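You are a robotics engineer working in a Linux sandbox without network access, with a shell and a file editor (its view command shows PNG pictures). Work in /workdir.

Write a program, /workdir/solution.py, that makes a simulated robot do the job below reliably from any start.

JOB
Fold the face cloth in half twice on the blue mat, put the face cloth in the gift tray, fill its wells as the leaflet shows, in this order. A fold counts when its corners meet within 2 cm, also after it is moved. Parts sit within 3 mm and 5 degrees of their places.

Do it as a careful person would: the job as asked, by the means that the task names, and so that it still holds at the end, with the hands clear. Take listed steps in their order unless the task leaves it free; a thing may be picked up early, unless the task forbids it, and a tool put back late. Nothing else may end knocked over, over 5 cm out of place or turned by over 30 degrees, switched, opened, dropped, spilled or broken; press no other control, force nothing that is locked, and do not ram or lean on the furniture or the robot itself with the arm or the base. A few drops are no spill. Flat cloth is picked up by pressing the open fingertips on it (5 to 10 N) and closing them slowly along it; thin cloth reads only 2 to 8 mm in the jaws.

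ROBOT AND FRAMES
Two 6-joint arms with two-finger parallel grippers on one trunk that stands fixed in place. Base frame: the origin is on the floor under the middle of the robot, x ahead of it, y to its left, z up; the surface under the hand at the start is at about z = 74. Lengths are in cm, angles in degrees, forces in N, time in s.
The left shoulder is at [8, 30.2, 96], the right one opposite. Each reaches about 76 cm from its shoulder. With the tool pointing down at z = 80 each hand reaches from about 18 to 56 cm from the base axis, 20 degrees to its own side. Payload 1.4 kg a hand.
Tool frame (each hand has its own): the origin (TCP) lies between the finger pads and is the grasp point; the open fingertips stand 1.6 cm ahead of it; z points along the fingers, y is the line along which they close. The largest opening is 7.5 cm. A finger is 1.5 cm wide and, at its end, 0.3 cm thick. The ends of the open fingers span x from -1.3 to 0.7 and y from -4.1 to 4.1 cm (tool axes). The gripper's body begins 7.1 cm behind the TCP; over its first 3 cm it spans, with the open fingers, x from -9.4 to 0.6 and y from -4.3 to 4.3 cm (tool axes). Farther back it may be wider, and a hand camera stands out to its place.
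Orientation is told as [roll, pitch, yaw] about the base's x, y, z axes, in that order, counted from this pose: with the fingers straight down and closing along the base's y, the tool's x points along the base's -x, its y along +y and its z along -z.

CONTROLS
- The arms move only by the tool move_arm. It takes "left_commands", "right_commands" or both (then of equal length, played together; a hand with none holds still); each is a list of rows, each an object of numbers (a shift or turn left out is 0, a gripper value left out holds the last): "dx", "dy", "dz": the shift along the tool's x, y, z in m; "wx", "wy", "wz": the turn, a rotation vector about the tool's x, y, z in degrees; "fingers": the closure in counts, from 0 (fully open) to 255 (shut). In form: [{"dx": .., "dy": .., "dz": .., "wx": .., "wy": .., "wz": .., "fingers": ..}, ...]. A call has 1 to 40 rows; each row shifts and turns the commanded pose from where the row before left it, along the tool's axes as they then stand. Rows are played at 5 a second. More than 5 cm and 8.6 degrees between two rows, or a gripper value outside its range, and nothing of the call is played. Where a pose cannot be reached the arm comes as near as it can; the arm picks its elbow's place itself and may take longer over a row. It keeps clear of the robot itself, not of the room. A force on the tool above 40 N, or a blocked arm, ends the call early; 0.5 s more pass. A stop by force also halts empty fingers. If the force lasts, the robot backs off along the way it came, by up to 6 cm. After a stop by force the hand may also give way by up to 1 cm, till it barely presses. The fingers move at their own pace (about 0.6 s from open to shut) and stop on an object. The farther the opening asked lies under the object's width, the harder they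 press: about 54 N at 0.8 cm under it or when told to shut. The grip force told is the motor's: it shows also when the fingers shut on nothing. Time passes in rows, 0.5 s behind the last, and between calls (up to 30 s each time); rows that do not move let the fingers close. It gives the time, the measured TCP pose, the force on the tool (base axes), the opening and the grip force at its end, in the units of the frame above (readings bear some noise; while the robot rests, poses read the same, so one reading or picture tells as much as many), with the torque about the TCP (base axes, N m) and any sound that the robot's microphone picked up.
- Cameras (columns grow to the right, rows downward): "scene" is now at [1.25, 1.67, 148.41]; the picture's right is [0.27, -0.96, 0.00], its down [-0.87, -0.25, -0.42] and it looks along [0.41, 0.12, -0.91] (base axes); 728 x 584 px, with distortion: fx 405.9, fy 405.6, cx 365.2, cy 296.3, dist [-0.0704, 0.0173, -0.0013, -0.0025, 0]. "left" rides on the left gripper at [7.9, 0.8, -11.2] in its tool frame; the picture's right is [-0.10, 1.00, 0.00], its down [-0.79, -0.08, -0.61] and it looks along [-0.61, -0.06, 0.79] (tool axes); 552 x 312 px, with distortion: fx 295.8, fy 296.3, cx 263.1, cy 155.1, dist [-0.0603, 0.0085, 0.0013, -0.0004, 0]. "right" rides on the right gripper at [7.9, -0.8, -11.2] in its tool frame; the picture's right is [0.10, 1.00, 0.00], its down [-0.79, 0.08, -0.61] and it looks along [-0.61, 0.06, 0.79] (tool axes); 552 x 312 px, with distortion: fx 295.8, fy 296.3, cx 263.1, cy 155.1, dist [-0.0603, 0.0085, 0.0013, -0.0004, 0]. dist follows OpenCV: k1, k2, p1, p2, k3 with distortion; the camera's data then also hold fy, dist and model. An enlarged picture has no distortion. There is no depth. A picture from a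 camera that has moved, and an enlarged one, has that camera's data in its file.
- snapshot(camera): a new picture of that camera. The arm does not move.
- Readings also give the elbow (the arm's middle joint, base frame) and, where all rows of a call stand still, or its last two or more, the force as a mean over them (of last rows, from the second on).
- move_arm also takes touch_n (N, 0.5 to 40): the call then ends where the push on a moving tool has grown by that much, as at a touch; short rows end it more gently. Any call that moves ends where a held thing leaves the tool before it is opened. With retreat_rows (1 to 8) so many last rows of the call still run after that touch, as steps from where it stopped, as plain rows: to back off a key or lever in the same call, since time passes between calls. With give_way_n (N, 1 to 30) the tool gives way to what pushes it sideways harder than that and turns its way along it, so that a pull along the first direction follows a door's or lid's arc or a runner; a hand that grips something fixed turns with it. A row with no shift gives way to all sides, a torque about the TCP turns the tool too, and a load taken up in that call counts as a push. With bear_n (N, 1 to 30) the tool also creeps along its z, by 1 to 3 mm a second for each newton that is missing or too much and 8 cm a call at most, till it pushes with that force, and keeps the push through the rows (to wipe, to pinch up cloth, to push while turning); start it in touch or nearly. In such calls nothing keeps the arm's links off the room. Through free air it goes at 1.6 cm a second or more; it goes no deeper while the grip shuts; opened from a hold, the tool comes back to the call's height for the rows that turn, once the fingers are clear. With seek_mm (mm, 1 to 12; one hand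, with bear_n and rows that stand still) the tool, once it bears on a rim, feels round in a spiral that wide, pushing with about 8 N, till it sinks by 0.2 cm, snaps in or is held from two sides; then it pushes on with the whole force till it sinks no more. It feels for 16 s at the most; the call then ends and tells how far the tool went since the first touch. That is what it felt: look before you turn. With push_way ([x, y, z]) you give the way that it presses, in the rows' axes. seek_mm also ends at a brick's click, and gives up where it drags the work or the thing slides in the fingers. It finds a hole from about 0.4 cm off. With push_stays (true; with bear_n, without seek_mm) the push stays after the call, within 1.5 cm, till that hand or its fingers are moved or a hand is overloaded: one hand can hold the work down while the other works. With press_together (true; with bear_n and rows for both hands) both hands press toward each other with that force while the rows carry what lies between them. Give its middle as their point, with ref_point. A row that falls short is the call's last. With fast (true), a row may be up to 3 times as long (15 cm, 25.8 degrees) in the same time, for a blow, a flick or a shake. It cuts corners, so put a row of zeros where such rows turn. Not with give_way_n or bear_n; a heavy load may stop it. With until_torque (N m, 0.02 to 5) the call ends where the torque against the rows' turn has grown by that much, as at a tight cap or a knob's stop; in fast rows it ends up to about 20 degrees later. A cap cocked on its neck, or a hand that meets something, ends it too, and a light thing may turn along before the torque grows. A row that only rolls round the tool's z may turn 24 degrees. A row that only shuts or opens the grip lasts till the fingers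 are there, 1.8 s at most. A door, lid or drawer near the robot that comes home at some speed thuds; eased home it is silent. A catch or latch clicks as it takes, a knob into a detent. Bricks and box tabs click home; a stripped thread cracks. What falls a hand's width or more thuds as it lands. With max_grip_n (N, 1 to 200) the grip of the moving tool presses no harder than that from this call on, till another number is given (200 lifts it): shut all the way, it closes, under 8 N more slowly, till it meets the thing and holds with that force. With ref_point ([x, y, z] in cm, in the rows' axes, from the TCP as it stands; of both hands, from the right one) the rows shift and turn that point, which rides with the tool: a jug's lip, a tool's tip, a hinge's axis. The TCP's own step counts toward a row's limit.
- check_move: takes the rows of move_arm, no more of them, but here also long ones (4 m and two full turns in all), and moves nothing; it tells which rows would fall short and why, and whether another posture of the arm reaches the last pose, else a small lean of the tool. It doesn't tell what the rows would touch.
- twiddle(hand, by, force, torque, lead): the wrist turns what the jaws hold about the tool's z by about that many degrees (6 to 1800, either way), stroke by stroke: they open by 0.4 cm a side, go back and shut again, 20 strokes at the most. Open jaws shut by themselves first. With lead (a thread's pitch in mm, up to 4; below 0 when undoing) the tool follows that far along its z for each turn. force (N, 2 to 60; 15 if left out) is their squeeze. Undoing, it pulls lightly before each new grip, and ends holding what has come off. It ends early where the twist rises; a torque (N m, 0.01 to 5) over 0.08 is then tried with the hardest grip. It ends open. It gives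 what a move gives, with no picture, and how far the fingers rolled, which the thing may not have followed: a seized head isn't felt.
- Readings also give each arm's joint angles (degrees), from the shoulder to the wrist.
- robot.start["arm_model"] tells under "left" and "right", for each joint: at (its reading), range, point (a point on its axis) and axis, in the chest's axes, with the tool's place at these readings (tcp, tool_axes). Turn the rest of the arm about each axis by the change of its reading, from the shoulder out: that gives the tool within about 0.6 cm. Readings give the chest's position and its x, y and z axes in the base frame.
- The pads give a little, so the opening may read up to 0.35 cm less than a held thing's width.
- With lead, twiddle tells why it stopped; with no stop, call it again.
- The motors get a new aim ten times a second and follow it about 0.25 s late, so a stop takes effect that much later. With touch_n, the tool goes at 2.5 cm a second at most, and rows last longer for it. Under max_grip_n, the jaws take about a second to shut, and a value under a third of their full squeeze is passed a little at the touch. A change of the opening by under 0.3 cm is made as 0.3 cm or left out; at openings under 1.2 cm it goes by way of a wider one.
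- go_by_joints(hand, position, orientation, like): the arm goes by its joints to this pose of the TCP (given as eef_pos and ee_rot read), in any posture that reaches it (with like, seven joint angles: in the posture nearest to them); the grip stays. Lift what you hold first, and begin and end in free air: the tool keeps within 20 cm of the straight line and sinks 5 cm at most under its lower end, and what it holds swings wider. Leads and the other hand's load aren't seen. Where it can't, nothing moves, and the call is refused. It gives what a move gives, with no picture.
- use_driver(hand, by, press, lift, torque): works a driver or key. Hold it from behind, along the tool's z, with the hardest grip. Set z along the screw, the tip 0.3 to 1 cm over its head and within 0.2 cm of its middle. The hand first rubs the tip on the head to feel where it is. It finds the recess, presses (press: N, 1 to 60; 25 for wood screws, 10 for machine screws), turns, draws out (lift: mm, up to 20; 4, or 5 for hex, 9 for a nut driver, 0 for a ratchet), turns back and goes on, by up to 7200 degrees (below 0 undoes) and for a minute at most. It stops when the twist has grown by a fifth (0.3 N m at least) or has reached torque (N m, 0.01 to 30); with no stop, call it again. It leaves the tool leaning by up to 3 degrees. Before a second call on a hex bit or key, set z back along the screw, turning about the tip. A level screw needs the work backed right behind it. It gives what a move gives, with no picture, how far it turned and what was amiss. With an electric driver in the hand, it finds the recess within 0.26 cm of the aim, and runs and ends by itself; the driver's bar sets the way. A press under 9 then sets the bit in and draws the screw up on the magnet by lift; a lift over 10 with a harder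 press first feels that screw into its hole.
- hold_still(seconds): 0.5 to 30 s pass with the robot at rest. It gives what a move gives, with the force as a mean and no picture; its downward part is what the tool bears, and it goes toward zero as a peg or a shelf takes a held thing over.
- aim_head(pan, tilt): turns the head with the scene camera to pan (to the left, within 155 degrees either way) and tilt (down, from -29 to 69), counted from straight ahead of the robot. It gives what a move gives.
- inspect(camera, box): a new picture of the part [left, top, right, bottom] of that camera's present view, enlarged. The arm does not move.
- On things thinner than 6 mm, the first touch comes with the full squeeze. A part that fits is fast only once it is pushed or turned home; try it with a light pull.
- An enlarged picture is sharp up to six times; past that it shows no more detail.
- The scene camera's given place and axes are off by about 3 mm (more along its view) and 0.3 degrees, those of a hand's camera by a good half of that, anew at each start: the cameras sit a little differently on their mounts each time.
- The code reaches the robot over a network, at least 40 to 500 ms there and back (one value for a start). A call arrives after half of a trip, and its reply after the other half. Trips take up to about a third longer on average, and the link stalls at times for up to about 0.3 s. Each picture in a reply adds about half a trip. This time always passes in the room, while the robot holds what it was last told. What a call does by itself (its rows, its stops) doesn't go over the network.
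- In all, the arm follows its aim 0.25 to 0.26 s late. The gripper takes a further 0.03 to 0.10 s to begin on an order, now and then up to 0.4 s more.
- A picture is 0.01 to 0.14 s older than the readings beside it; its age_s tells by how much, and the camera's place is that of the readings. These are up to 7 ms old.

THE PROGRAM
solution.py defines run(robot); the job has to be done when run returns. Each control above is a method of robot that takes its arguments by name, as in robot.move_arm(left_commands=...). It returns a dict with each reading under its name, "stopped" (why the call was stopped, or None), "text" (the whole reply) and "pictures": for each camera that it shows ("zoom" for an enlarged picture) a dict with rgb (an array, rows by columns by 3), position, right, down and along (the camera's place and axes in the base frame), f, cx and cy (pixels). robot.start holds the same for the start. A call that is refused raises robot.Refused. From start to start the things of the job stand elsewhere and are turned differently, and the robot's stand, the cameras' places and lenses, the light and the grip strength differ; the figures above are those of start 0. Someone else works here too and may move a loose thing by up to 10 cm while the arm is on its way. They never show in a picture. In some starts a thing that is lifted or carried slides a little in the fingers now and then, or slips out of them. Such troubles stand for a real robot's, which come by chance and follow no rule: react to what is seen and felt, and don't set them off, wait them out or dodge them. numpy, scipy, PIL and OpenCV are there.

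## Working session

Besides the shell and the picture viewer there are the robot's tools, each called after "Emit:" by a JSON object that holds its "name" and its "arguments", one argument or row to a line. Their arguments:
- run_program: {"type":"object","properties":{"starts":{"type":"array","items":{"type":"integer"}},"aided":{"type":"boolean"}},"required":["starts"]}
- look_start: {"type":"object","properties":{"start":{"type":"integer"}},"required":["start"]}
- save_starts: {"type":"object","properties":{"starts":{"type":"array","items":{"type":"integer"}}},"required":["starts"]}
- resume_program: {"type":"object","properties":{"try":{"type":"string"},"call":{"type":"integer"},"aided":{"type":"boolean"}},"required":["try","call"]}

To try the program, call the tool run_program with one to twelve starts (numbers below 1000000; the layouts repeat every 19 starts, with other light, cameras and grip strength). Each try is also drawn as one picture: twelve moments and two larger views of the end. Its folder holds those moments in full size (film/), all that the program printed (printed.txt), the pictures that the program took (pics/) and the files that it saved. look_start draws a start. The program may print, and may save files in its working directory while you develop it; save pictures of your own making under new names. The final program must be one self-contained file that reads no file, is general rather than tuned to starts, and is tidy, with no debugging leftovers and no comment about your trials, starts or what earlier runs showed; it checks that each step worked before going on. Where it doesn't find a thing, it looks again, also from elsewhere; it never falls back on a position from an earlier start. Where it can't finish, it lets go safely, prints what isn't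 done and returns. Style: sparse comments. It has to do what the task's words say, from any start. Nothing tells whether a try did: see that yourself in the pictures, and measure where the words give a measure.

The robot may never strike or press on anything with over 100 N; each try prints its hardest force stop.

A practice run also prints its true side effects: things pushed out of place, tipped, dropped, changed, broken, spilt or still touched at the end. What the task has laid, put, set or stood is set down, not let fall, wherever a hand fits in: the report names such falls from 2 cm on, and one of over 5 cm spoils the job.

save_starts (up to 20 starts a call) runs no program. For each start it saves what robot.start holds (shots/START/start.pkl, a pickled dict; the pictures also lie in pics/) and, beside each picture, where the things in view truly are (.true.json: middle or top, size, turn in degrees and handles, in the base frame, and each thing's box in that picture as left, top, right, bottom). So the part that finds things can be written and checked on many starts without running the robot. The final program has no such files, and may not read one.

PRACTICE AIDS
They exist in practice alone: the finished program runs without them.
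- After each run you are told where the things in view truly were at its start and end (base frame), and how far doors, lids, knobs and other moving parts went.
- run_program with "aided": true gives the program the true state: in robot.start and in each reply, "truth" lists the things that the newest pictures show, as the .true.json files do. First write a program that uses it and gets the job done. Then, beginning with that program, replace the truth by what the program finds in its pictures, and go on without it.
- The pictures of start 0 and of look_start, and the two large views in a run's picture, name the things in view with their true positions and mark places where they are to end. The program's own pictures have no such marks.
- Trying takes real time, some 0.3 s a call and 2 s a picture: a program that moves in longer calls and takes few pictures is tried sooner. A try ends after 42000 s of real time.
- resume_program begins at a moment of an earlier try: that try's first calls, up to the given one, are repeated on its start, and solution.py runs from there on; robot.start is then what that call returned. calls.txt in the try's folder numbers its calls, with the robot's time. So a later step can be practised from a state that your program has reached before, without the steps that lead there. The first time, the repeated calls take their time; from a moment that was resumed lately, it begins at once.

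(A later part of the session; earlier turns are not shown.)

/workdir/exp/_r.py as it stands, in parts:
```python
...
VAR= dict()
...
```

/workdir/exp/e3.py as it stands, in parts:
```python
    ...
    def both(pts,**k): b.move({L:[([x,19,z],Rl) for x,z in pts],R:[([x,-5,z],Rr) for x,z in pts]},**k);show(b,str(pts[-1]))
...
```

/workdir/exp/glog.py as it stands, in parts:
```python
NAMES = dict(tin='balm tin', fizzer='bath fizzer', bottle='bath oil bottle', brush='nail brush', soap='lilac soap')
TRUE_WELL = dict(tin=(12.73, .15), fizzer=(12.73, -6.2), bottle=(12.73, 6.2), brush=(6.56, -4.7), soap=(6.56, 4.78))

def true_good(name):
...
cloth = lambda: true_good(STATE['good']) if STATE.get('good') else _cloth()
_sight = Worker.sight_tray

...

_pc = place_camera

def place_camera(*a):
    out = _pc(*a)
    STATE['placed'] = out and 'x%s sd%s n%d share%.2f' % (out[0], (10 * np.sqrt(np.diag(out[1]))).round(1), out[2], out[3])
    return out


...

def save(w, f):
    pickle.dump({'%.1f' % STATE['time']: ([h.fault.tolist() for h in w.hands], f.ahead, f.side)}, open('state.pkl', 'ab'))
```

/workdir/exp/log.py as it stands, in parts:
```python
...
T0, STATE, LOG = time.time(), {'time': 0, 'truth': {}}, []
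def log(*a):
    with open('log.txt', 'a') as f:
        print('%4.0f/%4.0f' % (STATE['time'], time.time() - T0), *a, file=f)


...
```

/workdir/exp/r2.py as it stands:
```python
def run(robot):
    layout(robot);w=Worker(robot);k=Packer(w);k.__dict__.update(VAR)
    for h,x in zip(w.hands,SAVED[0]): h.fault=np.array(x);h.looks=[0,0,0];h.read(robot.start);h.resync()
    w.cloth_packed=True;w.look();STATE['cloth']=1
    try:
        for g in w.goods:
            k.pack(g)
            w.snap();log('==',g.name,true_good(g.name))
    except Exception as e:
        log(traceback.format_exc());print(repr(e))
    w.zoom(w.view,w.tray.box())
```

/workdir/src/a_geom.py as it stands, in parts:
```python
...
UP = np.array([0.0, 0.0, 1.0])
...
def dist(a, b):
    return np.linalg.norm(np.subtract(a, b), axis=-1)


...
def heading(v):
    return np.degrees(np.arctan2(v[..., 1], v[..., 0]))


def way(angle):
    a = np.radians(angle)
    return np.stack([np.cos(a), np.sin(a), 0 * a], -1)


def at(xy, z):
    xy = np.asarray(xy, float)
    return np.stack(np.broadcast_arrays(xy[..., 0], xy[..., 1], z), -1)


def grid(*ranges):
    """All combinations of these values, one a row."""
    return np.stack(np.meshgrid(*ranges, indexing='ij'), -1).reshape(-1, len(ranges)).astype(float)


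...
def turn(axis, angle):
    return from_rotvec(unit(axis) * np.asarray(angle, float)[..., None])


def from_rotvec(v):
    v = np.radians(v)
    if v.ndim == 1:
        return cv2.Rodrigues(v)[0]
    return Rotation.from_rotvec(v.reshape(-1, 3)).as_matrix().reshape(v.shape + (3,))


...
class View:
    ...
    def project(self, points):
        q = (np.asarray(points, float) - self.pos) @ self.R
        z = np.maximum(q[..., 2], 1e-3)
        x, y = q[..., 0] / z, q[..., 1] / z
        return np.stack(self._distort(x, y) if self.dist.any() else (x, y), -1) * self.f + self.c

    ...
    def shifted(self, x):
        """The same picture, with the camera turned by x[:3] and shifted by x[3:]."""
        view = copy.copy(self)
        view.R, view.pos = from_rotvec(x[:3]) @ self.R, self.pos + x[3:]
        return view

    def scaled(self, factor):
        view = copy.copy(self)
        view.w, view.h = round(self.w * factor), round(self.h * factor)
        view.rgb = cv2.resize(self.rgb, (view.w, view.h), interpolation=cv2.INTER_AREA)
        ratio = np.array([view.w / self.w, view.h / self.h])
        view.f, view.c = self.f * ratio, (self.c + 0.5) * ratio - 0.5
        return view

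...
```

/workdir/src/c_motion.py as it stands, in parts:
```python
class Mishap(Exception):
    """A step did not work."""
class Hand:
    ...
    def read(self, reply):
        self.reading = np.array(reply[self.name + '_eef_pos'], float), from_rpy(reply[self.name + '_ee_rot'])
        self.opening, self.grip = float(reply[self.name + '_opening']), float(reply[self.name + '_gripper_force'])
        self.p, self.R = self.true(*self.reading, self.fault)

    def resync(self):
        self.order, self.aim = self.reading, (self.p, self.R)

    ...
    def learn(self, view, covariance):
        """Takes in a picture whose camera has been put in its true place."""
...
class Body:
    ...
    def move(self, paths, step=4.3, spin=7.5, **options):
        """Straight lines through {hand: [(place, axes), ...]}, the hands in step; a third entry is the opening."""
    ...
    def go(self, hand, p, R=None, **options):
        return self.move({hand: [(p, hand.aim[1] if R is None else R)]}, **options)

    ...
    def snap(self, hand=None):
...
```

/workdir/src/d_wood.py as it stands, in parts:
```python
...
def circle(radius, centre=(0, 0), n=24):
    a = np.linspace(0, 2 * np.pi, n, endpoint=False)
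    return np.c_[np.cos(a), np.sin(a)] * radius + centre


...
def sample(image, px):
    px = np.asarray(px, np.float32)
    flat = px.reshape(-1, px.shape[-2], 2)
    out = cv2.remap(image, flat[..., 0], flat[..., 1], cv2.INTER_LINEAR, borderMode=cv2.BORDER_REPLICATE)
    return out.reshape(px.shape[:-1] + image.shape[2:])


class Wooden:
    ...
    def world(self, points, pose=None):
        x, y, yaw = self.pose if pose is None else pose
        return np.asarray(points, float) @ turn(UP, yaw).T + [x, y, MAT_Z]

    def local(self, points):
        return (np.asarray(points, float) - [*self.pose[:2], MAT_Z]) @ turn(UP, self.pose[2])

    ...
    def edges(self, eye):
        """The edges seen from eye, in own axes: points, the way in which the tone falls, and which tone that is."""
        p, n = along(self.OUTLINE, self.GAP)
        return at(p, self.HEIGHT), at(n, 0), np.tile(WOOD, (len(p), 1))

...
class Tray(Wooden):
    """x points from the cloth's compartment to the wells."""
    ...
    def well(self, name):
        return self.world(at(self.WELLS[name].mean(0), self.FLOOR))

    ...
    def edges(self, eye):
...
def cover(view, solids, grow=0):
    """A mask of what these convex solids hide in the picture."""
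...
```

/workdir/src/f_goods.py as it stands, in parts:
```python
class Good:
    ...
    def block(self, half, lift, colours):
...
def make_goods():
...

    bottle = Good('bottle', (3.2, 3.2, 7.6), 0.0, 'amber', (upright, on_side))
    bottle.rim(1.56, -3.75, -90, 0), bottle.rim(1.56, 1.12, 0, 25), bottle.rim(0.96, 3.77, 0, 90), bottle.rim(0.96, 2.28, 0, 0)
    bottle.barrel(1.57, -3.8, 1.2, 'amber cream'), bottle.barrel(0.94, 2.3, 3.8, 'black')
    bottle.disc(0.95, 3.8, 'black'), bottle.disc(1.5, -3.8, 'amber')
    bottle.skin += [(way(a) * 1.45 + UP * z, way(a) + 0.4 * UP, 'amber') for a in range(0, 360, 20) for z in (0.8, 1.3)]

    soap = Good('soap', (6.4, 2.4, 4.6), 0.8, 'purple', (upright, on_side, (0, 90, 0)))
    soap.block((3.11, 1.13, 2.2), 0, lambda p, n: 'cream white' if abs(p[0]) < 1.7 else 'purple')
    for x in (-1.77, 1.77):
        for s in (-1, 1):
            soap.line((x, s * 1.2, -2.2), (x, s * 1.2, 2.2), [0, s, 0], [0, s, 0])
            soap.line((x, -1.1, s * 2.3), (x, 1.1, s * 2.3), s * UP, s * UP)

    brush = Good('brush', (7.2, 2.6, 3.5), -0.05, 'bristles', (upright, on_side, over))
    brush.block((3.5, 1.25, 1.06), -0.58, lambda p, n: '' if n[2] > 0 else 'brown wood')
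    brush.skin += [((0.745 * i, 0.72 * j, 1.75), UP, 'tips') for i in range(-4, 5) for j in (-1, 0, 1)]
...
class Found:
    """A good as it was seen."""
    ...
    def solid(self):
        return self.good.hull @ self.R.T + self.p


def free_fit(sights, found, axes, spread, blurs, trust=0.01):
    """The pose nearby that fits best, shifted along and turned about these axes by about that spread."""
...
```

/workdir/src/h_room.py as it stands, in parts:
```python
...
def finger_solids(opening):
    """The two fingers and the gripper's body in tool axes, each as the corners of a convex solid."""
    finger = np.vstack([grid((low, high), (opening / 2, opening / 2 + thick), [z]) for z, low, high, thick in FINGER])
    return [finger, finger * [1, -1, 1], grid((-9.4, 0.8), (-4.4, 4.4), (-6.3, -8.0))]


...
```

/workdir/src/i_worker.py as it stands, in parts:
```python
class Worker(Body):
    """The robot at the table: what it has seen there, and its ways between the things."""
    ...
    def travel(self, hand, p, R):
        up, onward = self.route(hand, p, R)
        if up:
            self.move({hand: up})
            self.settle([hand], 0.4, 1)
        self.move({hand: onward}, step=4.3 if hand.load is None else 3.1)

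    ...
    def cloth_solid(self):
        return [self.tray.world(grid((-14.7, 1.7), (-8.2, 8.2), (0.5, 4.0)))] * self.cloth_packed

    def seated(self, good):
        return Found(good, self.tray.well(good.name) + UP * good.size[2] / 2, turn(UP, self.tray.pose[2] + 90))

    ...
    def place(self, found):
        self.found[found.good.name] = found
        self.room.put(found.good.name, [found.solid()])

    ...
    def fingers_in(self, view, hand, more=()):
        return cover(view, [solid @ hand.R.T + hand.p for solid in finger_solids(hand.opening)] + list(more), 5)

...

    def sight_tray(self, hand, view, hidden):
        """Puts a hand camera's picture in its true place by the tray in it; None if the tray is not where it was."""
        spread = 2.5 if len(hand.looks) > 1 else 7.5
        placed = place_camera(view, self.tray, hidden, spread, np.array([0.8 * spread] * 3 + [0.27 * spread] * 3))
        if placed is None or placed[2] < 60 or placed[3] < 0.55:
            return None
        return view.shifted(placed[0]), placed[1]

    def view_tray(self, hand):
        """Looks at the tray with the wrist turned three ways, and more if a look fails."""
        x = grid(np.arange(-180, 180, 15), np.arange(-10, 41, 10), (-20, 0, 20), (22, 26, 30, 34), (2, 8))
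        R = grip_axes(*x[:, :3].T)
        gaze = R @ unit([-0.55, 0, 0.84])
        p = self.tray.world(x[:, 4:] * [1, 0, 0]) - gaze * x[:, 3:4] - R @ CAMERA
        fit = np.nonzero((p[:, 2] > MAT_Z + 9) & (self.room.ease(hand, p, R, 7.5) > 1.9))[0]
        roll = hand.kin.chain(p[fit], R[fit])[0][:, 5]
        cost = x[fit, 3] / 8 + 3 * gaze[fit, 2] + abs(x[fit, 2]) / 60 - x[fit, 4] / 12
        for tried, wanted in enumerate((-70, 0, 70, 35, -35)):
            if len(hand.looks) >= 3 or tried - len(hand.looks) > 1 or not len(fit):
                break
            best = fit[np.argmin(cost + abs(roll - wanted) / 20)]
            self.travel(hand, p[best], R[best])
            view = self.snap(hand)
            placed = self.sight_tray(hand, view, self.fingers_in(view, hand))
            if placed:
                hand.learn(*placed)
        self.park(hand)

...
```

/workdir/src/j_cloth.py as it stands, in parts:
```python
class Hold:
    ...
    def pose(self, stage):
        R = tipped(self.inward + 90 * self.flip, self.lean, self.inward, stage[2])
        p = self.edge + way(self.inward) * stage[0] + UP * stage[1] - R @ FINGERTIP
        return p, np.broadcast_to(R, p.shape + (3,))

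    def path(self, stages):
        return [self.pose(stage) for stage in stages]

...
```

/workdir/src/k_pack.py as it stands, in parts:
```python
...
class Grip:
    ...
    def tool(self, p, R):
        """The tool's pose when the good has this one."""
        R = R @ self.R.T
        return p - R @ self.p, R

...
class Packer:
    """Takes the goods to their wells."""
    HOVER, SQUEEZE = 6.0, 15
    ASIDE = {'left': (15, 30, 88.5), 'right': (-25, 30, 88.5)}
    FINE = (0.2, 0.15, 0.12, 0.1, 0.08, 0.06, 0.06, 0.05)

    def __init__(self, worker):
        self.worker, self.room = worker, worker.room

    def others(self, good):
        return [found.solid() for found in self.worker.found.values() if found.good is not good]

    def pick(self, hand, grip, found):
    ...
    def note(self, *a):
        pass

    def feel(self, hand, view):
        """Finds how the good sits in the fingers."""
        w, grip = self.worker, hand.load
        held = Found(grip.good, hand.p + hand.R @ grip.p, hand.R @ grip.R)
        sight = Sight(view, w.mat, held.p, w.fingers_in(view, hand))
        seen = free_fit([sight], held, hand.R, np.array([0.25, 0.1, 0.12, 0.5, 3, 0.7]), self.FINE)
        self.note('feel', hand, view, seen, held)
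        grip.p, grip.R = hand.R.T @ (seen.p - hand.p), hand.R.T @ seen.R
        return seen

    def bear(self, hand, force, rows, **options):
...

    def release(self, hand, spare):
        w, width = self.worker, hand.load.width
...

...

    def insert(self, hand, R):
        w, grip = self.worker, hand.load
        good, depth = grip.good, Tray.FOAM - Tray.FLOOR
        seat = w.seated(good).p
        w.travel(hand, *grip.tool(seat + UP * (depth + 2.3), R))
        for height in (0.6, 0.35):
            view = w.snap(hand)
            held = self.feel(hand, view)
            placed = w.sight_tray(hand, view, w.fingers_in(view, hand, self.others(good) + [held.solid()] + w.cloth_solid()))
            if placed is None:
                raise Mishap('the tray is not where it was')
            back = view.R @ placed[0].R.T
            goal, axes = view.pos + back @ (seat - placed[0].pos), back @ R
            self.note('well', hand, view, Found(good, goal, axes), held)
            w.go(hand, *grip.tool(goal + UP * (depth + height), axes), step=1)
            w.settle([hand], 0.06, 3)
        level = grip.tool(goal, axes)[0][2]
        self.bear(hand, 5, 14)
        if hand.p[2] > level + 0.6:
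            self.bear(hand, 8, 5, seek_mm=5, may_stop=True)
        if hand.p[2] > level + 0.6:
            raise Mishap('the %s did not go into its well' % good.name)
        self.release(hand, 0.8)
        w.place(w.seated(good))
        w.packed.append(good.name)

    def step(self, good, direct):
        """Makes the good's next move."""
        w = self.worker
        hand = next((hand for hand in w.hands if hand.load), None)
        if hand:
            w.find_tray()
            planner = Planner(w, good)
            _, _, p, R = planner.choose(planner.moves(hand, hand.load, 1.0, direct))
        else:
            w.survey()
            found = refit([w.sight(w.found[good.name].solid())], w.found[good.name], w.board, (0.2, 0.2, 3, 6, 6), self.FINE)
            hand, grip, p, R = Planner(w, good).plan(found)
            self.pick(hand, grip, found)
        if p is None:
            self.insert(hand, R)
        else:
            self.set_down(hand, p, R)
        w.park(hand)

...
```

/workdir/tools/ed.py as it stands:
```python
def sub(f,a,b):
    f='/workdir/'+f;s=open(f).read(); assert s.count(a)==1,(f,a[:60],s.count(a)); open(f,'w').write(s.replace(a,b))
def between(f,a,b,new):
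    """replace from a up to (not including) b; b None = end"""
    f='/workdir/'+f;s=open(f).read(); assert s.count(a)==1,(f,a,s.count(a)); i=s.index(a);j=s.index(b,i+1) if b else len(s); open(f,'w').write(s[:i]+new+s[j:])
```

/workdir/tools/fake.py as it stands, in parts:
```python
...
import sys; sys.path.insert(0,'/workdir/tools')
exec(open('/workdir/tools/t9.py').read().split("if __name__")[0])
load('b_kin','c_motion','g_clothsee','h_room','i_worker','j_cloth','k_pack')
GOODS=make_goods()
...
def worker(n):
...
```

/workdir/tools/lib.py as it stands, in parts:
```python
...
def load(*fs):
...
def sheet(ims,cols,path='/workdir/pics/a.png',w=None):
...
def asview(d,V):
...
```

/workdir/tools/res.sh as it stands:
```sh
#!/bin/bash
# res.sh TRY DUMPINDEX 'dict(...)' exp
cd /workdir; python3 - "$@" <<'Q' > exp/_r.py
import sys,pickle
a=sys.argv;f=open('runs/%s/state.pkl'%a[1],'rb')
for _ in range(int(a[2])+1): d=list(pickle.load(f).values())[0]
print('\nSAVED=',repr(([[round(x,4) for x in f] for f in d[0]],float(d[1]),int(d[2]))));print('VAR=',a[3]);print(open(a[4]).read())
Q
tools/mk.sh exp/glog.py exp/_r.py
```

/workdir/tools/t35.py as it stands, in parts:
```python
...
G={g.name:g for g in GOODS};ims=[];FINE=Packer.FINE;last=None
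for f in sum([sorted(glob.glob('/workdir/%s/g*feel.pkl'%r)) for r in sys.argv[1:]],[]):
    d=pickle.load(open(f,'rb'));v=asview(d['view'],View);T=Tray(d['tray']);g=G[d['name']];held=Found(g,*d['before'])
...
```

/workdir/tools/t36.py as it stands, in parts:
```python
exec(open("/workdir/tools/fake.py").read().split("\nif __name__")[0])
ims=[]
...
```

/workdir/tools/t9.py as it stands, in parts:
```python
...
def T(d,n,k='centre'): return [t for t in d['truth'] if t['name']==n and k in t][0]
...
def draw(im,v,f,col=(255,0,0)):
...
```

```bash
cd /workdir; python3 - <<'Q'
import sys; sys.path.insert(0,'tools')
from ed import *
f='src/f_goods.py'
sub(f,"soap.block((3.11, 1.13, 2.2), 0,","soap.block((3.14, 1.14, 2.22), 0,")
f='src/i_worker.py'
between(f,"    def sight_tray(","    def view_tray","")
sub(f,'''            placed = self.sight_tray(hand, view, self.fingers_in(view, hand))
            if placed:
                hand.learn(*placed)''','''            placed = place_camera(view, self.tray, self.fingers_in(view, hand), (6.0, 2.0) if len(hand.looks) < 2 else (2.0, 0.7))
            if placed:
                hand.learn(view.shifted(placed[0]), placed[1])''')
f='src/k_pack.py'
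sub(f,"HOVER, SQUEEZE = 6.0, 15","HOVER, SQUEEZE = 6.0, 30")
sub(f,'''        seen = free_fit([sight], held, hand.R, np.array([0.25, 0.1, 0.12, 0.5, 3, 0.7]), self.FINE)
''','''        seen = free_fit([sight], held, hand.R, np.array([0.15, 0.08, 0.25, 0.2, 0.4, 0.3]), self.FINE)
        slid = free_fit([sight], held, hand.R, np.array([0.5, 0.1, 0.6, 0.5, 8, 0.7]), (0.35, 0.3) + self.FINE)
        seen = slid if slid.score > seen.score + 0.08 else seen
''')
between(f,"    def insert(self","    def step(self",'''    def sight_well(self, hand, R):
        """Brings the good over its well; gives the tool's pose with the good seated, as the hand's camera sees both."""
        w, grip = self.worker, hand.load
        seat, drift = w.seated(grip.good).p, np.zeros(6)
        w.travel(hand, *grip.tool(seat + UP * (self.DEPTH + 2.8), R))
        for prior, height in (((0.6, 0.4), 1.4), ((0.25, 0.15), 0.6)):
            view = w.snap(hand)
            held = self.feel(hand, view)
            hidden = w.fingers_in(view, hand, [held.solid()]) | cover(view.shifted(drift), self.others(grip.good) + w.cloth_solid(), 5)
            placed = place_camera(view.shifted(drift), w.tray, hidden, prior)
            if placed is None:
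                raise Mishap('the tray is not where it was')
            drift = drift + placed[0]
            back = from_rotvec(-drift[:3])
            goal = Found(grip.good, view.pos + back @ (seat - view.pos - drift[3:]), back @ R)
            self.note('well', hand, view, goal, held)
            p, axes = grip.tool(goal.p, goal.R)
            self.lower(hand, p + UP * (self.DEPTH + height), axes)
        return p, axes

    def lower(self, hand, p, R):
        """The joints' friction acts alike only on the way down, so each correction comes from above."""
        hand.resync()
        self.worker.move({hand: [(p + UP * 0.7, R), (p, R)]}, step=0.5)

    def try_well(self, hand, p, R):
        """Lets the good down at this pose of the tool; whether it went in."""
        for _ in range(4):
            if dist(hand.p[:2], p[:2]) < 0.08 and hand.p[2] > p[2] + self.DEPTH + 0.2:
                break
            self.lower(hand, p + UP * (self.DEPTH + 0.6), R)
        self.bear(hand, 5, 8)
        self.wiggle(hand)
        return hand.p[2] < p[2] + self.DEPTH / 2

    def wiggle(self, hand, size=0.25):
        ahead, across = (size * way(heading(-hand.R[:, 0]) + angle) for angle in (0, 90))
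        ring = [(hand.p + ahead * a + across * b, hand.R) for a, b in ((1, 0), (0, 0.7), (-1, 0), (0, -0.7), (1, 0), (-1, 0), (0, 0), (0, 0), (0, 0))]
        self.worker.move({hand: ring}, step=0.2, bear_n=5.0, push_way=(hand.R.T @ -UP).tolist())

    def insert(self, hand, R):
        w, good = self.worker, hand.load.good
        p, R = self.sight_well(hand, R)
        ahead = heading(-R[:, 0])
        if not any(self.try_well(hand, p + way(ahead + angle) * shift, R) for shift, angle in self.FEELERS):
            raise Mishap('the %s did not go into its well' % good.name)
        self.release(hand, 0.8)
        w.place(w.seated(good))
        w.packed.append(good.name)

''')
sub(f,"    FINE = (0.2,","    DEPTH = Tray.FOAM - Tray.FLOOR\n    FEELERS = ((0, 0), (0.25, 0), (0.25, 180), (0.25, 90), (0.25, -90), (0.5, 0), (0.5, 180))\n    FINE = (0.2,")
f='exp/glog.py'
between(f,"_sight = Worker.sight_tray","_pc = place_camera","")
between(f,"    STATE['placed'] = out and","def save","    log('    tray', out and 'x%s sd%s' % (out[0], (10 * np.sqrt(np.diag(out[1]))).round(1)))\n    return out\n\n\n")
sub(f,"TRUE_WELL = dict(tin=(12.73, .15), fizzer=(12.73, -6.2), bottle=(12.73, 6.2), brush=(6.56, -4.7), soap=(6.56, 4.78))","TRUE_WELL = {k: v.mean(0) for k, v in Tray.WELLS.items()}")
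Q
cat > exp/r3.py <<'Q'
def insert(self,hand,R):
    w,good=self.worker,hand.load.good
    p,R=self.sight_well(hand,R);ahead=heading(-R[:,0]);M=np.array([way(ahead),way(ahead+90),UP])
    def true():
        w.snap(hand);return true_good(good.name)
    for shift,angle in self.FEELERS:
        ok=self.try_well(hand,p+way(ahead+angle)*shift,R);log('#first',good.name,shift,angle,ok,10*M@(hand.p-p),true())
        if ok: break
    if ok:
        c=hand.p.copy()
        for off in ((.25,0),(-.25,0),(0,.25),(.4,0),(-.4,-.1)):
            for how in ('wiggle','seek'):
                if how=='seek' and max(map(abs,off))<.3: continue
                q=c+at(off,0)@M
                hand.resync();w.go(hand,hand.p+UP*(c[2]+2.2-hand.p[2]),R,step=.7)
                for _ in range(4):
                    self.lower(hand,q+UP*(self.DEPTH+.6),R)
                    if dist(hand.p[:2],q[:2])<.08: break
                a=10*M@(hand.p-c);self.bear(hand,5,8);b=10*M@(hand.p-c);t0=STATE['time']
                if how=='wiggle': self.wiggle(hand)
                else: self.bear(hand,8,5,seek_mm=5,may_stop=True);log('SEEK',[(k,v) for k,v in STATE['reply'].items() if not k.startswith(('left','right','chest','head','text','pictures','truth'))],STATE['reply']['text'][-300:].replace('\n','|'))
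                log('#',good.name,how,'from',a,'bear',b,'end',10*M@(hand.p-c),'%.0fs'%(STATE['time']-t0),true())
        hand.resync();w.go(hand,hand.p+UP*2,R,step=.7)
        p,R=self.sight_well(hand,VAR['R'])
        for shift,angle in self.FEELERS:
            ok=self.try_well(hand,p+way(ahead+angle)*shift,R);log('#last',good.name,shift,angle,ok,10*M@(hand.p-p),true())
            if ok: break
    if not ok: raise Mishap('not in')
    self.release(hand,.8);w.place(w.seated(good));w.packed.append(good.name)
def ins(self,hand,R): VAR['R']=R;insert(self,hand,R)
Packer.insert=ins
Q
cat exp/r2.py >> exp/r3.py; tools/res.sh 019_start1 2 'dict()' exp/r3.py
```

```text
2092 solution.py
```

Emit:
{"name": "resume_program", "arguments": {
  "try": "019_start1",
  "call": 110,
  "aided": true
}}

```text
start 1: the program ran to its end; ended at 2051 s after 903 calls; force stops 0; side effects: gift brush is still touched; picture: runs/025_start1/film.png
truly, at the start (base frame, cm): face cloth middle [34.3, 17.5, 76.2], its own corners [[35.4, 25.1, 74.8], [28.9, 17.5, 74.3], [34.0, 3.3, 74.3], [42.2, 24.9, 74.4]], 33% lying open; blue mat top [52.2, 22.0, 74.0], turned 90.0 degrees; gift tray top [28.3, -13.9, 74.5], turned 93.0 degrees; gift tray middle [34.8, -13.6, 75.4], turned -87.0 degrees; bath oil bottle middle [30.9, 39.8, 77.8], turned 45.0 degrees; balm tin middle [29.3, 50.2, 76.3], turned 160.0 degrees; bath fizzer middle [21.6, 63.4, 76.5], turned 139.0 degrees; lilac soap middle [44.6, 64.3, 77.2], turned 126.0 degrees; nail brush middle [42.6, 43.8, 76.4], turned 56.0 degrees; goods board middle [33.0, 55.0, 74.4], turned -90.0 degrees
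truly, at the end (base frame, cm): face cloth middle [26.6, -12.2, 75.8], its own corners [[20.4, -18.3, 76.5], [20.5, -18.5, 74.8], [21.4, -19.5, 75.4], [20.0, -19.7, 75.9]], 26% lying open; blue mat top [52.2, 22.0, 74.0], turned 90.0 degrees; gift tray top [26.2, -13.5, 74.5], turned 90.0 degrees; gift tray middle [32.7, -13.6, 75.4], turned -90.0 degrees; bath oil bottle middle [45.4, -7.3, 78.3], turned -47.0 degrees; balm tin middle [45.3, -13.3, 75.9], turned 110.0 degrees; bath fizzer middle [45.4, -19.7, 76.1], turned 88.0 degrees; lilac soap middle [44.6, 64.3, 77.2], turned 126.0 degrees; nail brush middle [33.4, -42.1, 88.7], turned 47.0 degrees; teal t-shirt middle [37.2, -79.0, 76.2], its own corners (two of the hem, then the upper outer ends) [[32.1, -81.3, 74.3], [37.6, -78.4, 74.2], [40.4, -85.2, 74.1], [32.8, -67.5, 74.1]], the middle of its top edge [41.7, -75.5, 74.2], 22% lying open; goods board middle [33.0, 55.0, 74.4], turned -90.0 degrees
the tin is not where it was; trying again
the tray is not where it was; trying again
not in; trying again
not in; trying again
the tray is not where it was; trying again
not in; trying again
not in; trying again
not in; trying again
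Mishap('the brush could not be got into its well')
```

```bash
cd /workdir; grep "#\|PRINT\|==\|PLAN\|tray\|SEEK" runs/025_start1/log.txt | cut -c1-190 | head -90; mkdir -p data/r025; cp runs/025_start1/g*.pkl data/r025/
```

```text
 230/  41 PLAN tin [29.5 49.8 76.3] tilt 0 s1.35 [29.3 50.2 76.3] t0 y160.0 -> left yaw 0 lean 30 w4.6 fit 0.7 None
 251/  56 PRINT the tin is not where it was; trying again
 258/  84 PLAN tin [36.7 52.9 76.3] tilt 0 s1.36 [36.5 53.3 76.3] t0 y159.0 -> left yaw 0 lean 30 w4.6 fit 0.7 None
 288/ 145     tray x[-0.3 -0.2 -0.2 -0.   0.2 -0.2] sd[1.6 2.1 2.  0.8 0.5 0.6]
 291/ 154     tray x[0.1 0.1 0.1 0.1 0.1 0.1] sd[1.  1.5 1.1 0.4 0.3 0.4]
 301/ 183 #first tin 0 0 True [ 3.1 -0.8  0.3] [ 47.5 -12.9  76.2] t1 y114.0 WELL[ 0 -2]
 312/ 218 # tin wiggle from [ 1.8 -0.3 22.5] bear [ 1.2 -0.9  0.5] end [ 3.2 -0.4  0.4] 4s [ 47.7 -13.   76.2] t0 y114.0 WELL[ 0 -2]
 322/ 253 # tin wiggle from [-2.6  0.6 19.7] bear [-0.3  0.2  0.9] end [ 1.8 -0.6 -0.3] 4s [ 47.6 -13.   76.2] t1 y113.0 WELL[-1 -2]
 336/ 292 # tin wiggle from [ 1.1  3.5 18.3] bear [ 2.3  3.  -0.3] end [ 2.5  3.2 -0.5] 4s [ 47.8 -12.9  76.2] t1 y113.0 WELL[ 1 -1]
 351/ 330 # tin wiggle from [ 4.   0.4 17.1] bear [2.8 0.3 0.1] end [ 3.7 -0.7  0.3] 4s [ 47.8 -13.1  76.2] t1 y113.0 WELL[ 1 -3]
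 377/ 413 SEEK [('stopped', None), ('time', 376.9), ('the left tool went since the first touch', [-0.11, -0.11, 0.0])] ght_elbow: [7.82, -31.3, 122.4]|left joints allow a turn about the tool
 377/ 416 # tin seek from [ 4.  -0.4 17.4] bear [ 3.6 -1.1  0.2] end [ 2.9 -4.7 -0.2] 17s [ 47.7 -13.2  76.3] t4 y114.0 WELL[-1 -3]
 390/ 471 # tin wiggle from [-4.1 -0.3 17.4] bear [-3.5 -0.4  9.4] end [-1.8 -0.2  8.8] 4s [ 47.3 -12.8  77.1] t1 y113.0 WELL[ 6 -2]
 403/ 521 SEEK [('stopped', 'stopped in row 5 (left hand): it sank and bears again, or is held from two sides; the commanded pose is now the measured one'), ('time', 402.7), ('the left tool 
 403/ 524 # tin seek from [-3.2 -1.1 20.4] bear [-4.  -1.6  8.9] end [-5.3 -1.6  2.7] 7s [ 46.9 -12.7  76.5] t15 y112.0 WELL[0 0]
 406/ 535     tray x[ 0.  -0.1 -0.1  0.5  0.2 -0.2] sd[1.2 2.  1.6 0.7 0.3 0.5]
 408/ 547     tray x[-0.1  0.1 -0.   0.1 -0.   0. ] sd[1.1 1.6 1.1 0.5 0.3 0.4]
 424/ 603 #last tin 0 0 True [-1.  -0.1 -0.5] [ 46.8 -12.5  76.3] t7 y114.0 WELL[-1  2]
 435/ 631 == tin [ 46.8 -12.5  75.9] t0 y113.0 WELL[-1  1]
 435/ 644 PLAN fizzer [21.8 62.9 76.5] tilt 0 s1.36 [21.6 63.4 76.5] t0 y139.0 -> left yaw 0 lean 40 w3.8 fit 0.7 None
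 466/ 717     tray x[ 0.1 -0.  -0.3 -0.   0.2 -0.1] sd[2.4 2.3 3.4 0.9 0.9 0.7]
 469/ 725     tray x[-0.1  0.   0.2  0.2  0.2 -0. ] sd[1.4 1.5 1.8 0.4 0.5 0.4]
 484/ 779 #first fizzer 0 0 True [4.3 0.  5.5] [ 47.5 -19.5  76.7] t1 y94.0 WELL[ 0 -2]
 499/ 831 # fizzer wiggle from [-0.5  0.3 13.1] bear [ 2.1 -0.5  4. ] end [ 7.6 -0.9 -0.4] 4s [ 48.  -20.   76.7] t1 y94.0 WELL[1 0]
 512/ 876 # fizzer wiggle from [-3.1 -0.2 17.7] bear [ 3.2 -1.3  4. ] end [ 5.9 -0.5 -0.2] 4s [ 48.  -19.9  76.7] t2 y94.0 WELL[2 1]
 525/ 921 # fizzer wiggle from [ 0.6  3.  17.7] bear [4.5 2.1 0.5] end [5.5 1.8 0. ] 4s [ 47.9 -19.8  76.7] t1 y94.0 WELL[ 0 -2]
 537/ 978 # fizzer wiggle from [ 3.5 -0.3 15.7] bear [ 5.8 -0.4  0.5] end [ 8.3 -0.1 -0.2] 4s [ 48.1 -20.   76.7] t1 y95.0 WELL[1 1]
 561/1106 SEEK [('stopped', None), ('time', 560.7), ('the left tool went since the first touch', [0.2, -0.1, -0.09])] ight_elbow: [7.82, -31.3, 122.4]|left joints allow a turn about the tool
 561/1108 # fizzer seek from [ 3.7  0.5 21.2] bear [ 5.9 -0.4  2.6] end [ 8.7 -2.1 -1.9] 18s [ 48.2 -20.1  76.7] t4 y95.0 WELL[-1  1]
 573/1158 # fizzer wiggle from [-4.6 -0.6 18.2] bear [-3.6 -0.6  0.8] end [ 0.8 -0.9 -0.3] 4s [ 47.5 -19.5  76.7] t0 y95.0 WELL[ 0 -2]
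 601/1251 SEEK [('stopped', None), ('time', 600.6), ('the left tool went since the first touch', [0.05, -0.17, -0.05])] ht_elbow: [7.82, -31.3, 122.4]|left joints allow a turn about the tool
 601/1253 # fizzer seek from [-4.2 -0.7 17. ] bear [ 0.5 -1.2  0.5] end [ 1.4 -5.  -0.9] 17s [ 47.6 -19.7  76.7] t4 y96.0 WELL[-1  1]
 605/1272     tray x[-0.   0.1  0.4  0.6  0.3 -0.2] sd[2.5 2.3 3.7 0.9 0.9 0.6]
 608/1279     tray x[-0.1 -0.   0.2  0.1  0.1  0. ] sd[1.4 1.5 1.8 0.4 0.4 0.4]
 619/1322 #last fizzer 0 0 True [5.  0.1 5. ] [ 47.  -19.5  76.7] t1 y94.0 WELL[2 0]
 631/1351 == fizzer [ 46.8 -19.5  76.1] t0 y90.0 WELL[0 1]
 631/1363 PLAN bottle [31.1 39.5 77.8] tilt 0 s1.19 [30.9 39.8 77.8] t0 y45.0 -> left yaw 45 lean 20 w3.2 fit 0.9 None
 658/1407     tray x[-0.3 -0.2  0.2  0.   0.1 -0.2] sd[1.6 2.9 1.5 1.1 0.4 0.7]
 661/1416     tray x[-0.  -0.  -0.   0.   0.1  0. ] sd[1.2 1.7 0.9 0.5 0.3 0.6]
 673/1460 #first bottle 0 0 True [ 2.5 -0.4 -4.1] [46.3 -7.1 78.3] t1 y-45.0 WELL[-1  1]
 687/1508 # bottle wiggle from [ 4.4  0.3 20.4] bear [ 2.6 -0.5  0.9] end [ 2.8 -0.5  0.3] 4s [46.5 -7.3 78.3] t0 y-45.0 WELL[ 1 -1]
 698/1537 # bottle wiggle from [-2.9  0.5 21.3] bear [-2.6  0.4 12.2] end [-1.8 -0.2 11.6] 4s [46.2 -7.  79.5] t2 y-45.0 WELL[-2  2]
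 709/1574 # bottle wiggle from [-0.3  2.4 16.8] bear [1.7 1.  0.3] end [2.2 0.9 0.2] 4s [46.5 -7.2 78.3] t2 y-45.0 WELL[1 0]
 719/1611 # bottle wiggle from [ 4.   0.6 22.2] bear [ 3.6 -0.3  1.3] end [ 3.7 -0.3  0.7] 4s [46.6 -7.3 78.3] t2 y-45.0 WELL[ 2 -1]
 747/1689 SEEK [('stopped', None), ('time', 746.8), ('the left tool went since the first touch', [-0.13, -0.17, -0.01])] t_elbow: [7.82, -31.3, 122.4]|left joints allow a turn about the tool
 747/1692 # bottle seek from [ 2.7 -0.2 14.1] bear [3.7 0.1 0.7] end [ 3.5 -4.4 -0.1] 17s [46.5 -7.5 78.3] t2 y-45.0 WELL[ 1 -3]
 760/1745 # bottle wiggle from [-4.1 -0.7 17.6] bear [-4.6 -0.6 12. ] end [-4.1 -0.4 11.7] 4s [46.  -6.9 79.5] t2 y-45.0 WELL[-3  4]
 786/1833 SEEK [('stopped', None), ('time', 785.6), ('the left tool went since the first touch', [-0.16, 0.05, 0.03])] 4.3]|right_elbow: [7.82, -31.3, 122.4]|left joints allow a turn about t
 786/1835 # bottle seek from [-3.8 -1.8 18.1] bear [-3.2 -1.9 12.1] end [-5.5 -1.3 11.6] 17s [45.9 -6.9 79.5] t2 y-45.0 WELL[-4  5]
 790/1849     tray x[-0.2 -0.1  0.1  0.   0.2 -0.1] sd[1.6 2.8 1.2 0.9 0.4 0.8]
 792/1857     tray x[-0.1 -0.1  0.2  0.1  0.2  0. ] sd[1.2 1.7 1.  0.5 0.3 0.6]
 801/1887 #last bottle 0 0 True [ 1.1  0.3 -1.4] [46.3 -7.3 78.3] t0 y-45.0 WELL[-1  0]
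 812/1908 == bottle [46.3 -7.3 78.3] t0 y-45.0 WELL[-1  0]
 812/1919 PLAN brush [42.9 43.5 76.3] tilt 12 s1.22 [42.6 43.8 76.4] t10 y56.0 -> left yaw 56 lean 10 w2.6 fit 0.8 [35.5  6.  75.8]
 849/2002 PLAN brush [35.6  6.1 75.6] tilt 0 s1.04 [35.2  6.4 75.7] t0 y60.0 -> right yaw 59 lean 0 w2.6 fit 0.8 None
 872/2050     tray x[ 0.6  0.6  0.1  0.3 -0.2 -0.4] sd[1.8 4.1 0.9 1.4 0.4 0.6]
 875/2059     tray x[ 0.2  0.  -0.1  0.1 -0.1 -0. ] sd[1.5 2.1 0.8 0.7 0.3 0.4]
 884/2092 #first brush 0 0 False [-0.5  0.8 12.9] [ 40.3 -18.4  77.4] t0 y91.0 WELL[-4  0]
 894/2130 #first brush 0.25 0 False [ 1.   0.6 12.6] [ 40.3 -18.2  77.5] t0 y91.0 WELL[-4  2]
 905/2165 #first brush 0.25 180 True [-2.1 -1.   5.6] [ 40.5 -18.4  76.7] t0 y92.0 WELL[-2  0]
 920/2201 # brush wiggle from [ 3.3 -0.4 17.5] bear [3.2 0.3 6.5] end [2.7 0.2 4.4] 4s [ 40.5 -18.3  77.2] t5 y91.0 WELL[-2  1]
 934/2235 # brush wiggle from [-2.3  0.7 18.6] bear [-2.7  0.6  9.7] end [-2.6  0.1  3.3] 4s [ 40.5 -18.7  77.2] t4 y92.0 WELL[-2 -3]
 947/2269 # brush wiggle from [-0.1  3.  17.3] bear [-0.9  3.3  7.6] end [-1.   3.5  5.7] 4s [ 40.2 -18.7  77.4] t0 y91.0 WELL[-5 -3]
 958/2299 # brush wiggle from [ 4.3  0.6 17.7] bear [3.2 1.  5.5] end [3.  0.9 5.6] 4s [ 40.4 -18.1  77.5] t0 y92.0 WELL[-2  3]
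 968/2324 SEEK [('stopped', 'stopped in row 5 (right hand): it sank and bears again, or is held from two sides; the commanded pose is now the measured one'), ('time', 967.5), ('the right too
 968/2325 # brush seek from [ 3.5 -0.  22.1] bear [3.8 0.4 5.7] end [1.8 0.2 0.3] 4s [ 40.5 -18.4  76.8] t10 y92.0 WELL[-2  0]
 979/2365 # brush wiggle from [-4.5 -0.9 16.9] bear [-2.7 -2.2  0.4] end [-3.  -2.4 -0.7] 4s [ 40.7 -18.7  76.8] t10 y92.0 WELL[ 0 -3]
1002/2462 SEEK [('stopped', None), ('time', 1002.2), ('the right tool went since the first touch', [0.04, -0.11, 0.06])] , -60.1]|right_elbow: [21.51, -21.9, 117.41]|right joints allow a tur
1002/2464 # brush seek from [-3.3 -0.8 21. ] bear [-2.4 -0.9  3.8] end [-0.4  0.8 -0.1] 18s [ 40.7 -18.8  77. ] t5 y92.0 WELL[-1 -1]
1007/2489     tray None
1007/2489 PRINT the tray is not where it was; trying again
1032/2571 PLAN brush [34.8  4.1 75.6] tilt 0 s1.05 [34.2  4.4 75.7] t0 y62.0 -> right yaw 63 lean 0 w2.6 fit 0.8 None
1057/2624     tray x[ 0.8  0.6  0.1  0.4 -0.2 -0.4] sd[1.8 4.  0.9 1.4 0.4 0.6]
1060/2639     tray x[ 0.   0.  -0.1  0.1 -0.1 -0. ] sd[1.4 2.1 0.8 0.6 0.3 0.4]
1069/2688 #first brush 0 0 False [-1.1 -1.2  6.7] [ 40.  -18.2  76.8] t1 y90.0 WELL[-1  1]
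1078/2742 #first brush 0.25 0 False [ 1.9 -0.8 11.9] [ 40.  -18.   77.3] t2 y91.0 WELL[-1  3]
1090/2807 #first brush 0.25 180 False [-2.5 -0.7 12.8] [ 39.9 -18.3  77.4] t0 y90.0 WELL[-2  0]
1103/2867 #first brush 0.25 90 False [-1.8  3.1 12.4] [ 39.5 -18.3  77.4] t0 y90.0 WELL[-6  0]
1111/2902 #first brush 0.25 -90 False [ 0.5 -2.4 10.6] [ 40.1 -18.1  77.2] t3 y90.0 WELL[0 2]
1120/2937 #first brush 0.5 0 False [ 4.2 -0.8 10.4] [ 39.9 -17.8  77.2] t4 y91.0 WELL[-2  5]
1133/2999 #first brush 0.5 180 False [-5.1  2.2 11.9] [ 39.6 -18.6  77.5] t0 y91.0 WELL[-5 -3]
1133/2999 PRINT not in; trying again
1157/3098 PLAN brush [35.7  5.9 75.6] tilt 0 s1.03 [35.1  6.1 75.7] t0 y60.0 -> right yaw 61 lean 0 w2.6 fit 0.8 None
1182/3153     tray x[ 0.8  0.7  0.1  0.4 -0.3 -0.4] sd[1.8 4.1 0.9 1.4 0.4 0.6]
1185/3162     tray x[ 0.1  0.  -0.   0.1 -0.   0. ] sd[1.4 2.1 0.8 0.7 0.3 0.4]
1194/3189 #first brush 0 0 False [-0.2 -1.2  6.2] [ 40.  -18.2  76.8] t1 y91.0 WELL[-1  1]
1206/3240 #first brush 0.25 0 False [ 2.4  0.2 12.3] [ 39.8 -18.   77.5] t0 y91.0 WELL[-3  3]
1216/3284 #first brush 0.25 180 False [-1.8 -1.8  5.9] [ 40.  -18.3  76.8] t1 y92.0 WELL[-1  0]
1228/3336 #first brush 0.25 90 False [-0.1  2.5 12.2] [ 39.5 -18.2  77.5] t0 y91.0 WELL[-6  1]
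1236/3375 #first brush 0.25 -90 False [-0.7 -2.7  6. ] [ 40.1 -18.2  76.8] t0 y91.0 WELL[0 1]
```

```bash
cd /workdir; cat > tools/t37.py <<'Q'
exec(open("/workdir/tools/fake.py").read().split("\nif __name__")[0])
G={g.name:g for g in GOODS};ims=[]
fs=[f for f in sorted(glob.glob('/workdir/%s/g*feel.pkl'%sys.argv[1])) if (lambda d:d['name']==sys.argv[2] and dist(d['seen'][0],Tray(d['tray']).well(d['name']))<9)(pickle.load(open(f,'rb')))]
for i in eval(sys.argv[3]):
    d=pickle.load(open(fs[i],'rb'));v=asview(d['view'],View);T=Tray(d['tray']);g=G[d['name']];held=Found(g,*d['seen'])
    oth=[Found(o,T.well(o.name)+UP*o.size[2]/2,turn(UP,T.pose[2]+90)).solid() for o in GOODS[:GOODS.index(g)]]
    hid=cover(v,[s@d['R'].T+d['p'] for s in finger_solids(d['o'])]+oth+[held.solid(),T.world(grid((-14.7,1.7),(-8.2,8.2),(.5,4.)))],5)
    o=place_camera(v,T,hid,(.6,.4));u=v.shifted(o[0]) if o else v;k=2.5
    U=u.scaled(k);U.rgb=cv2.resize(v.rgb,(U.w,U.h),interpolation=cv2.INTER_CUBIC);im=(255*(U.rgb/255)**.7).astype(np.uint8)
    P=T.world(T.edges(T.local(u.pos))[0]);vis=sample(hid,u.project(P)[None])[0]==0
    for q,s in zip(U.project(P).clip(-99,1999),vis): cv2.circle(im,tuple(np.round(q*8).astype(int)),12,(0,255,0) if s else (0,120,255),-1,cv2.LINE_AA,3)
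    draw(im,v.scaled(k),held);ims.append(im[:560,150:1150])
sheet(ims,1)
Q
python3 tools/t37.py data/r025 brush '(0,1)'
```

```text
(no output)
```

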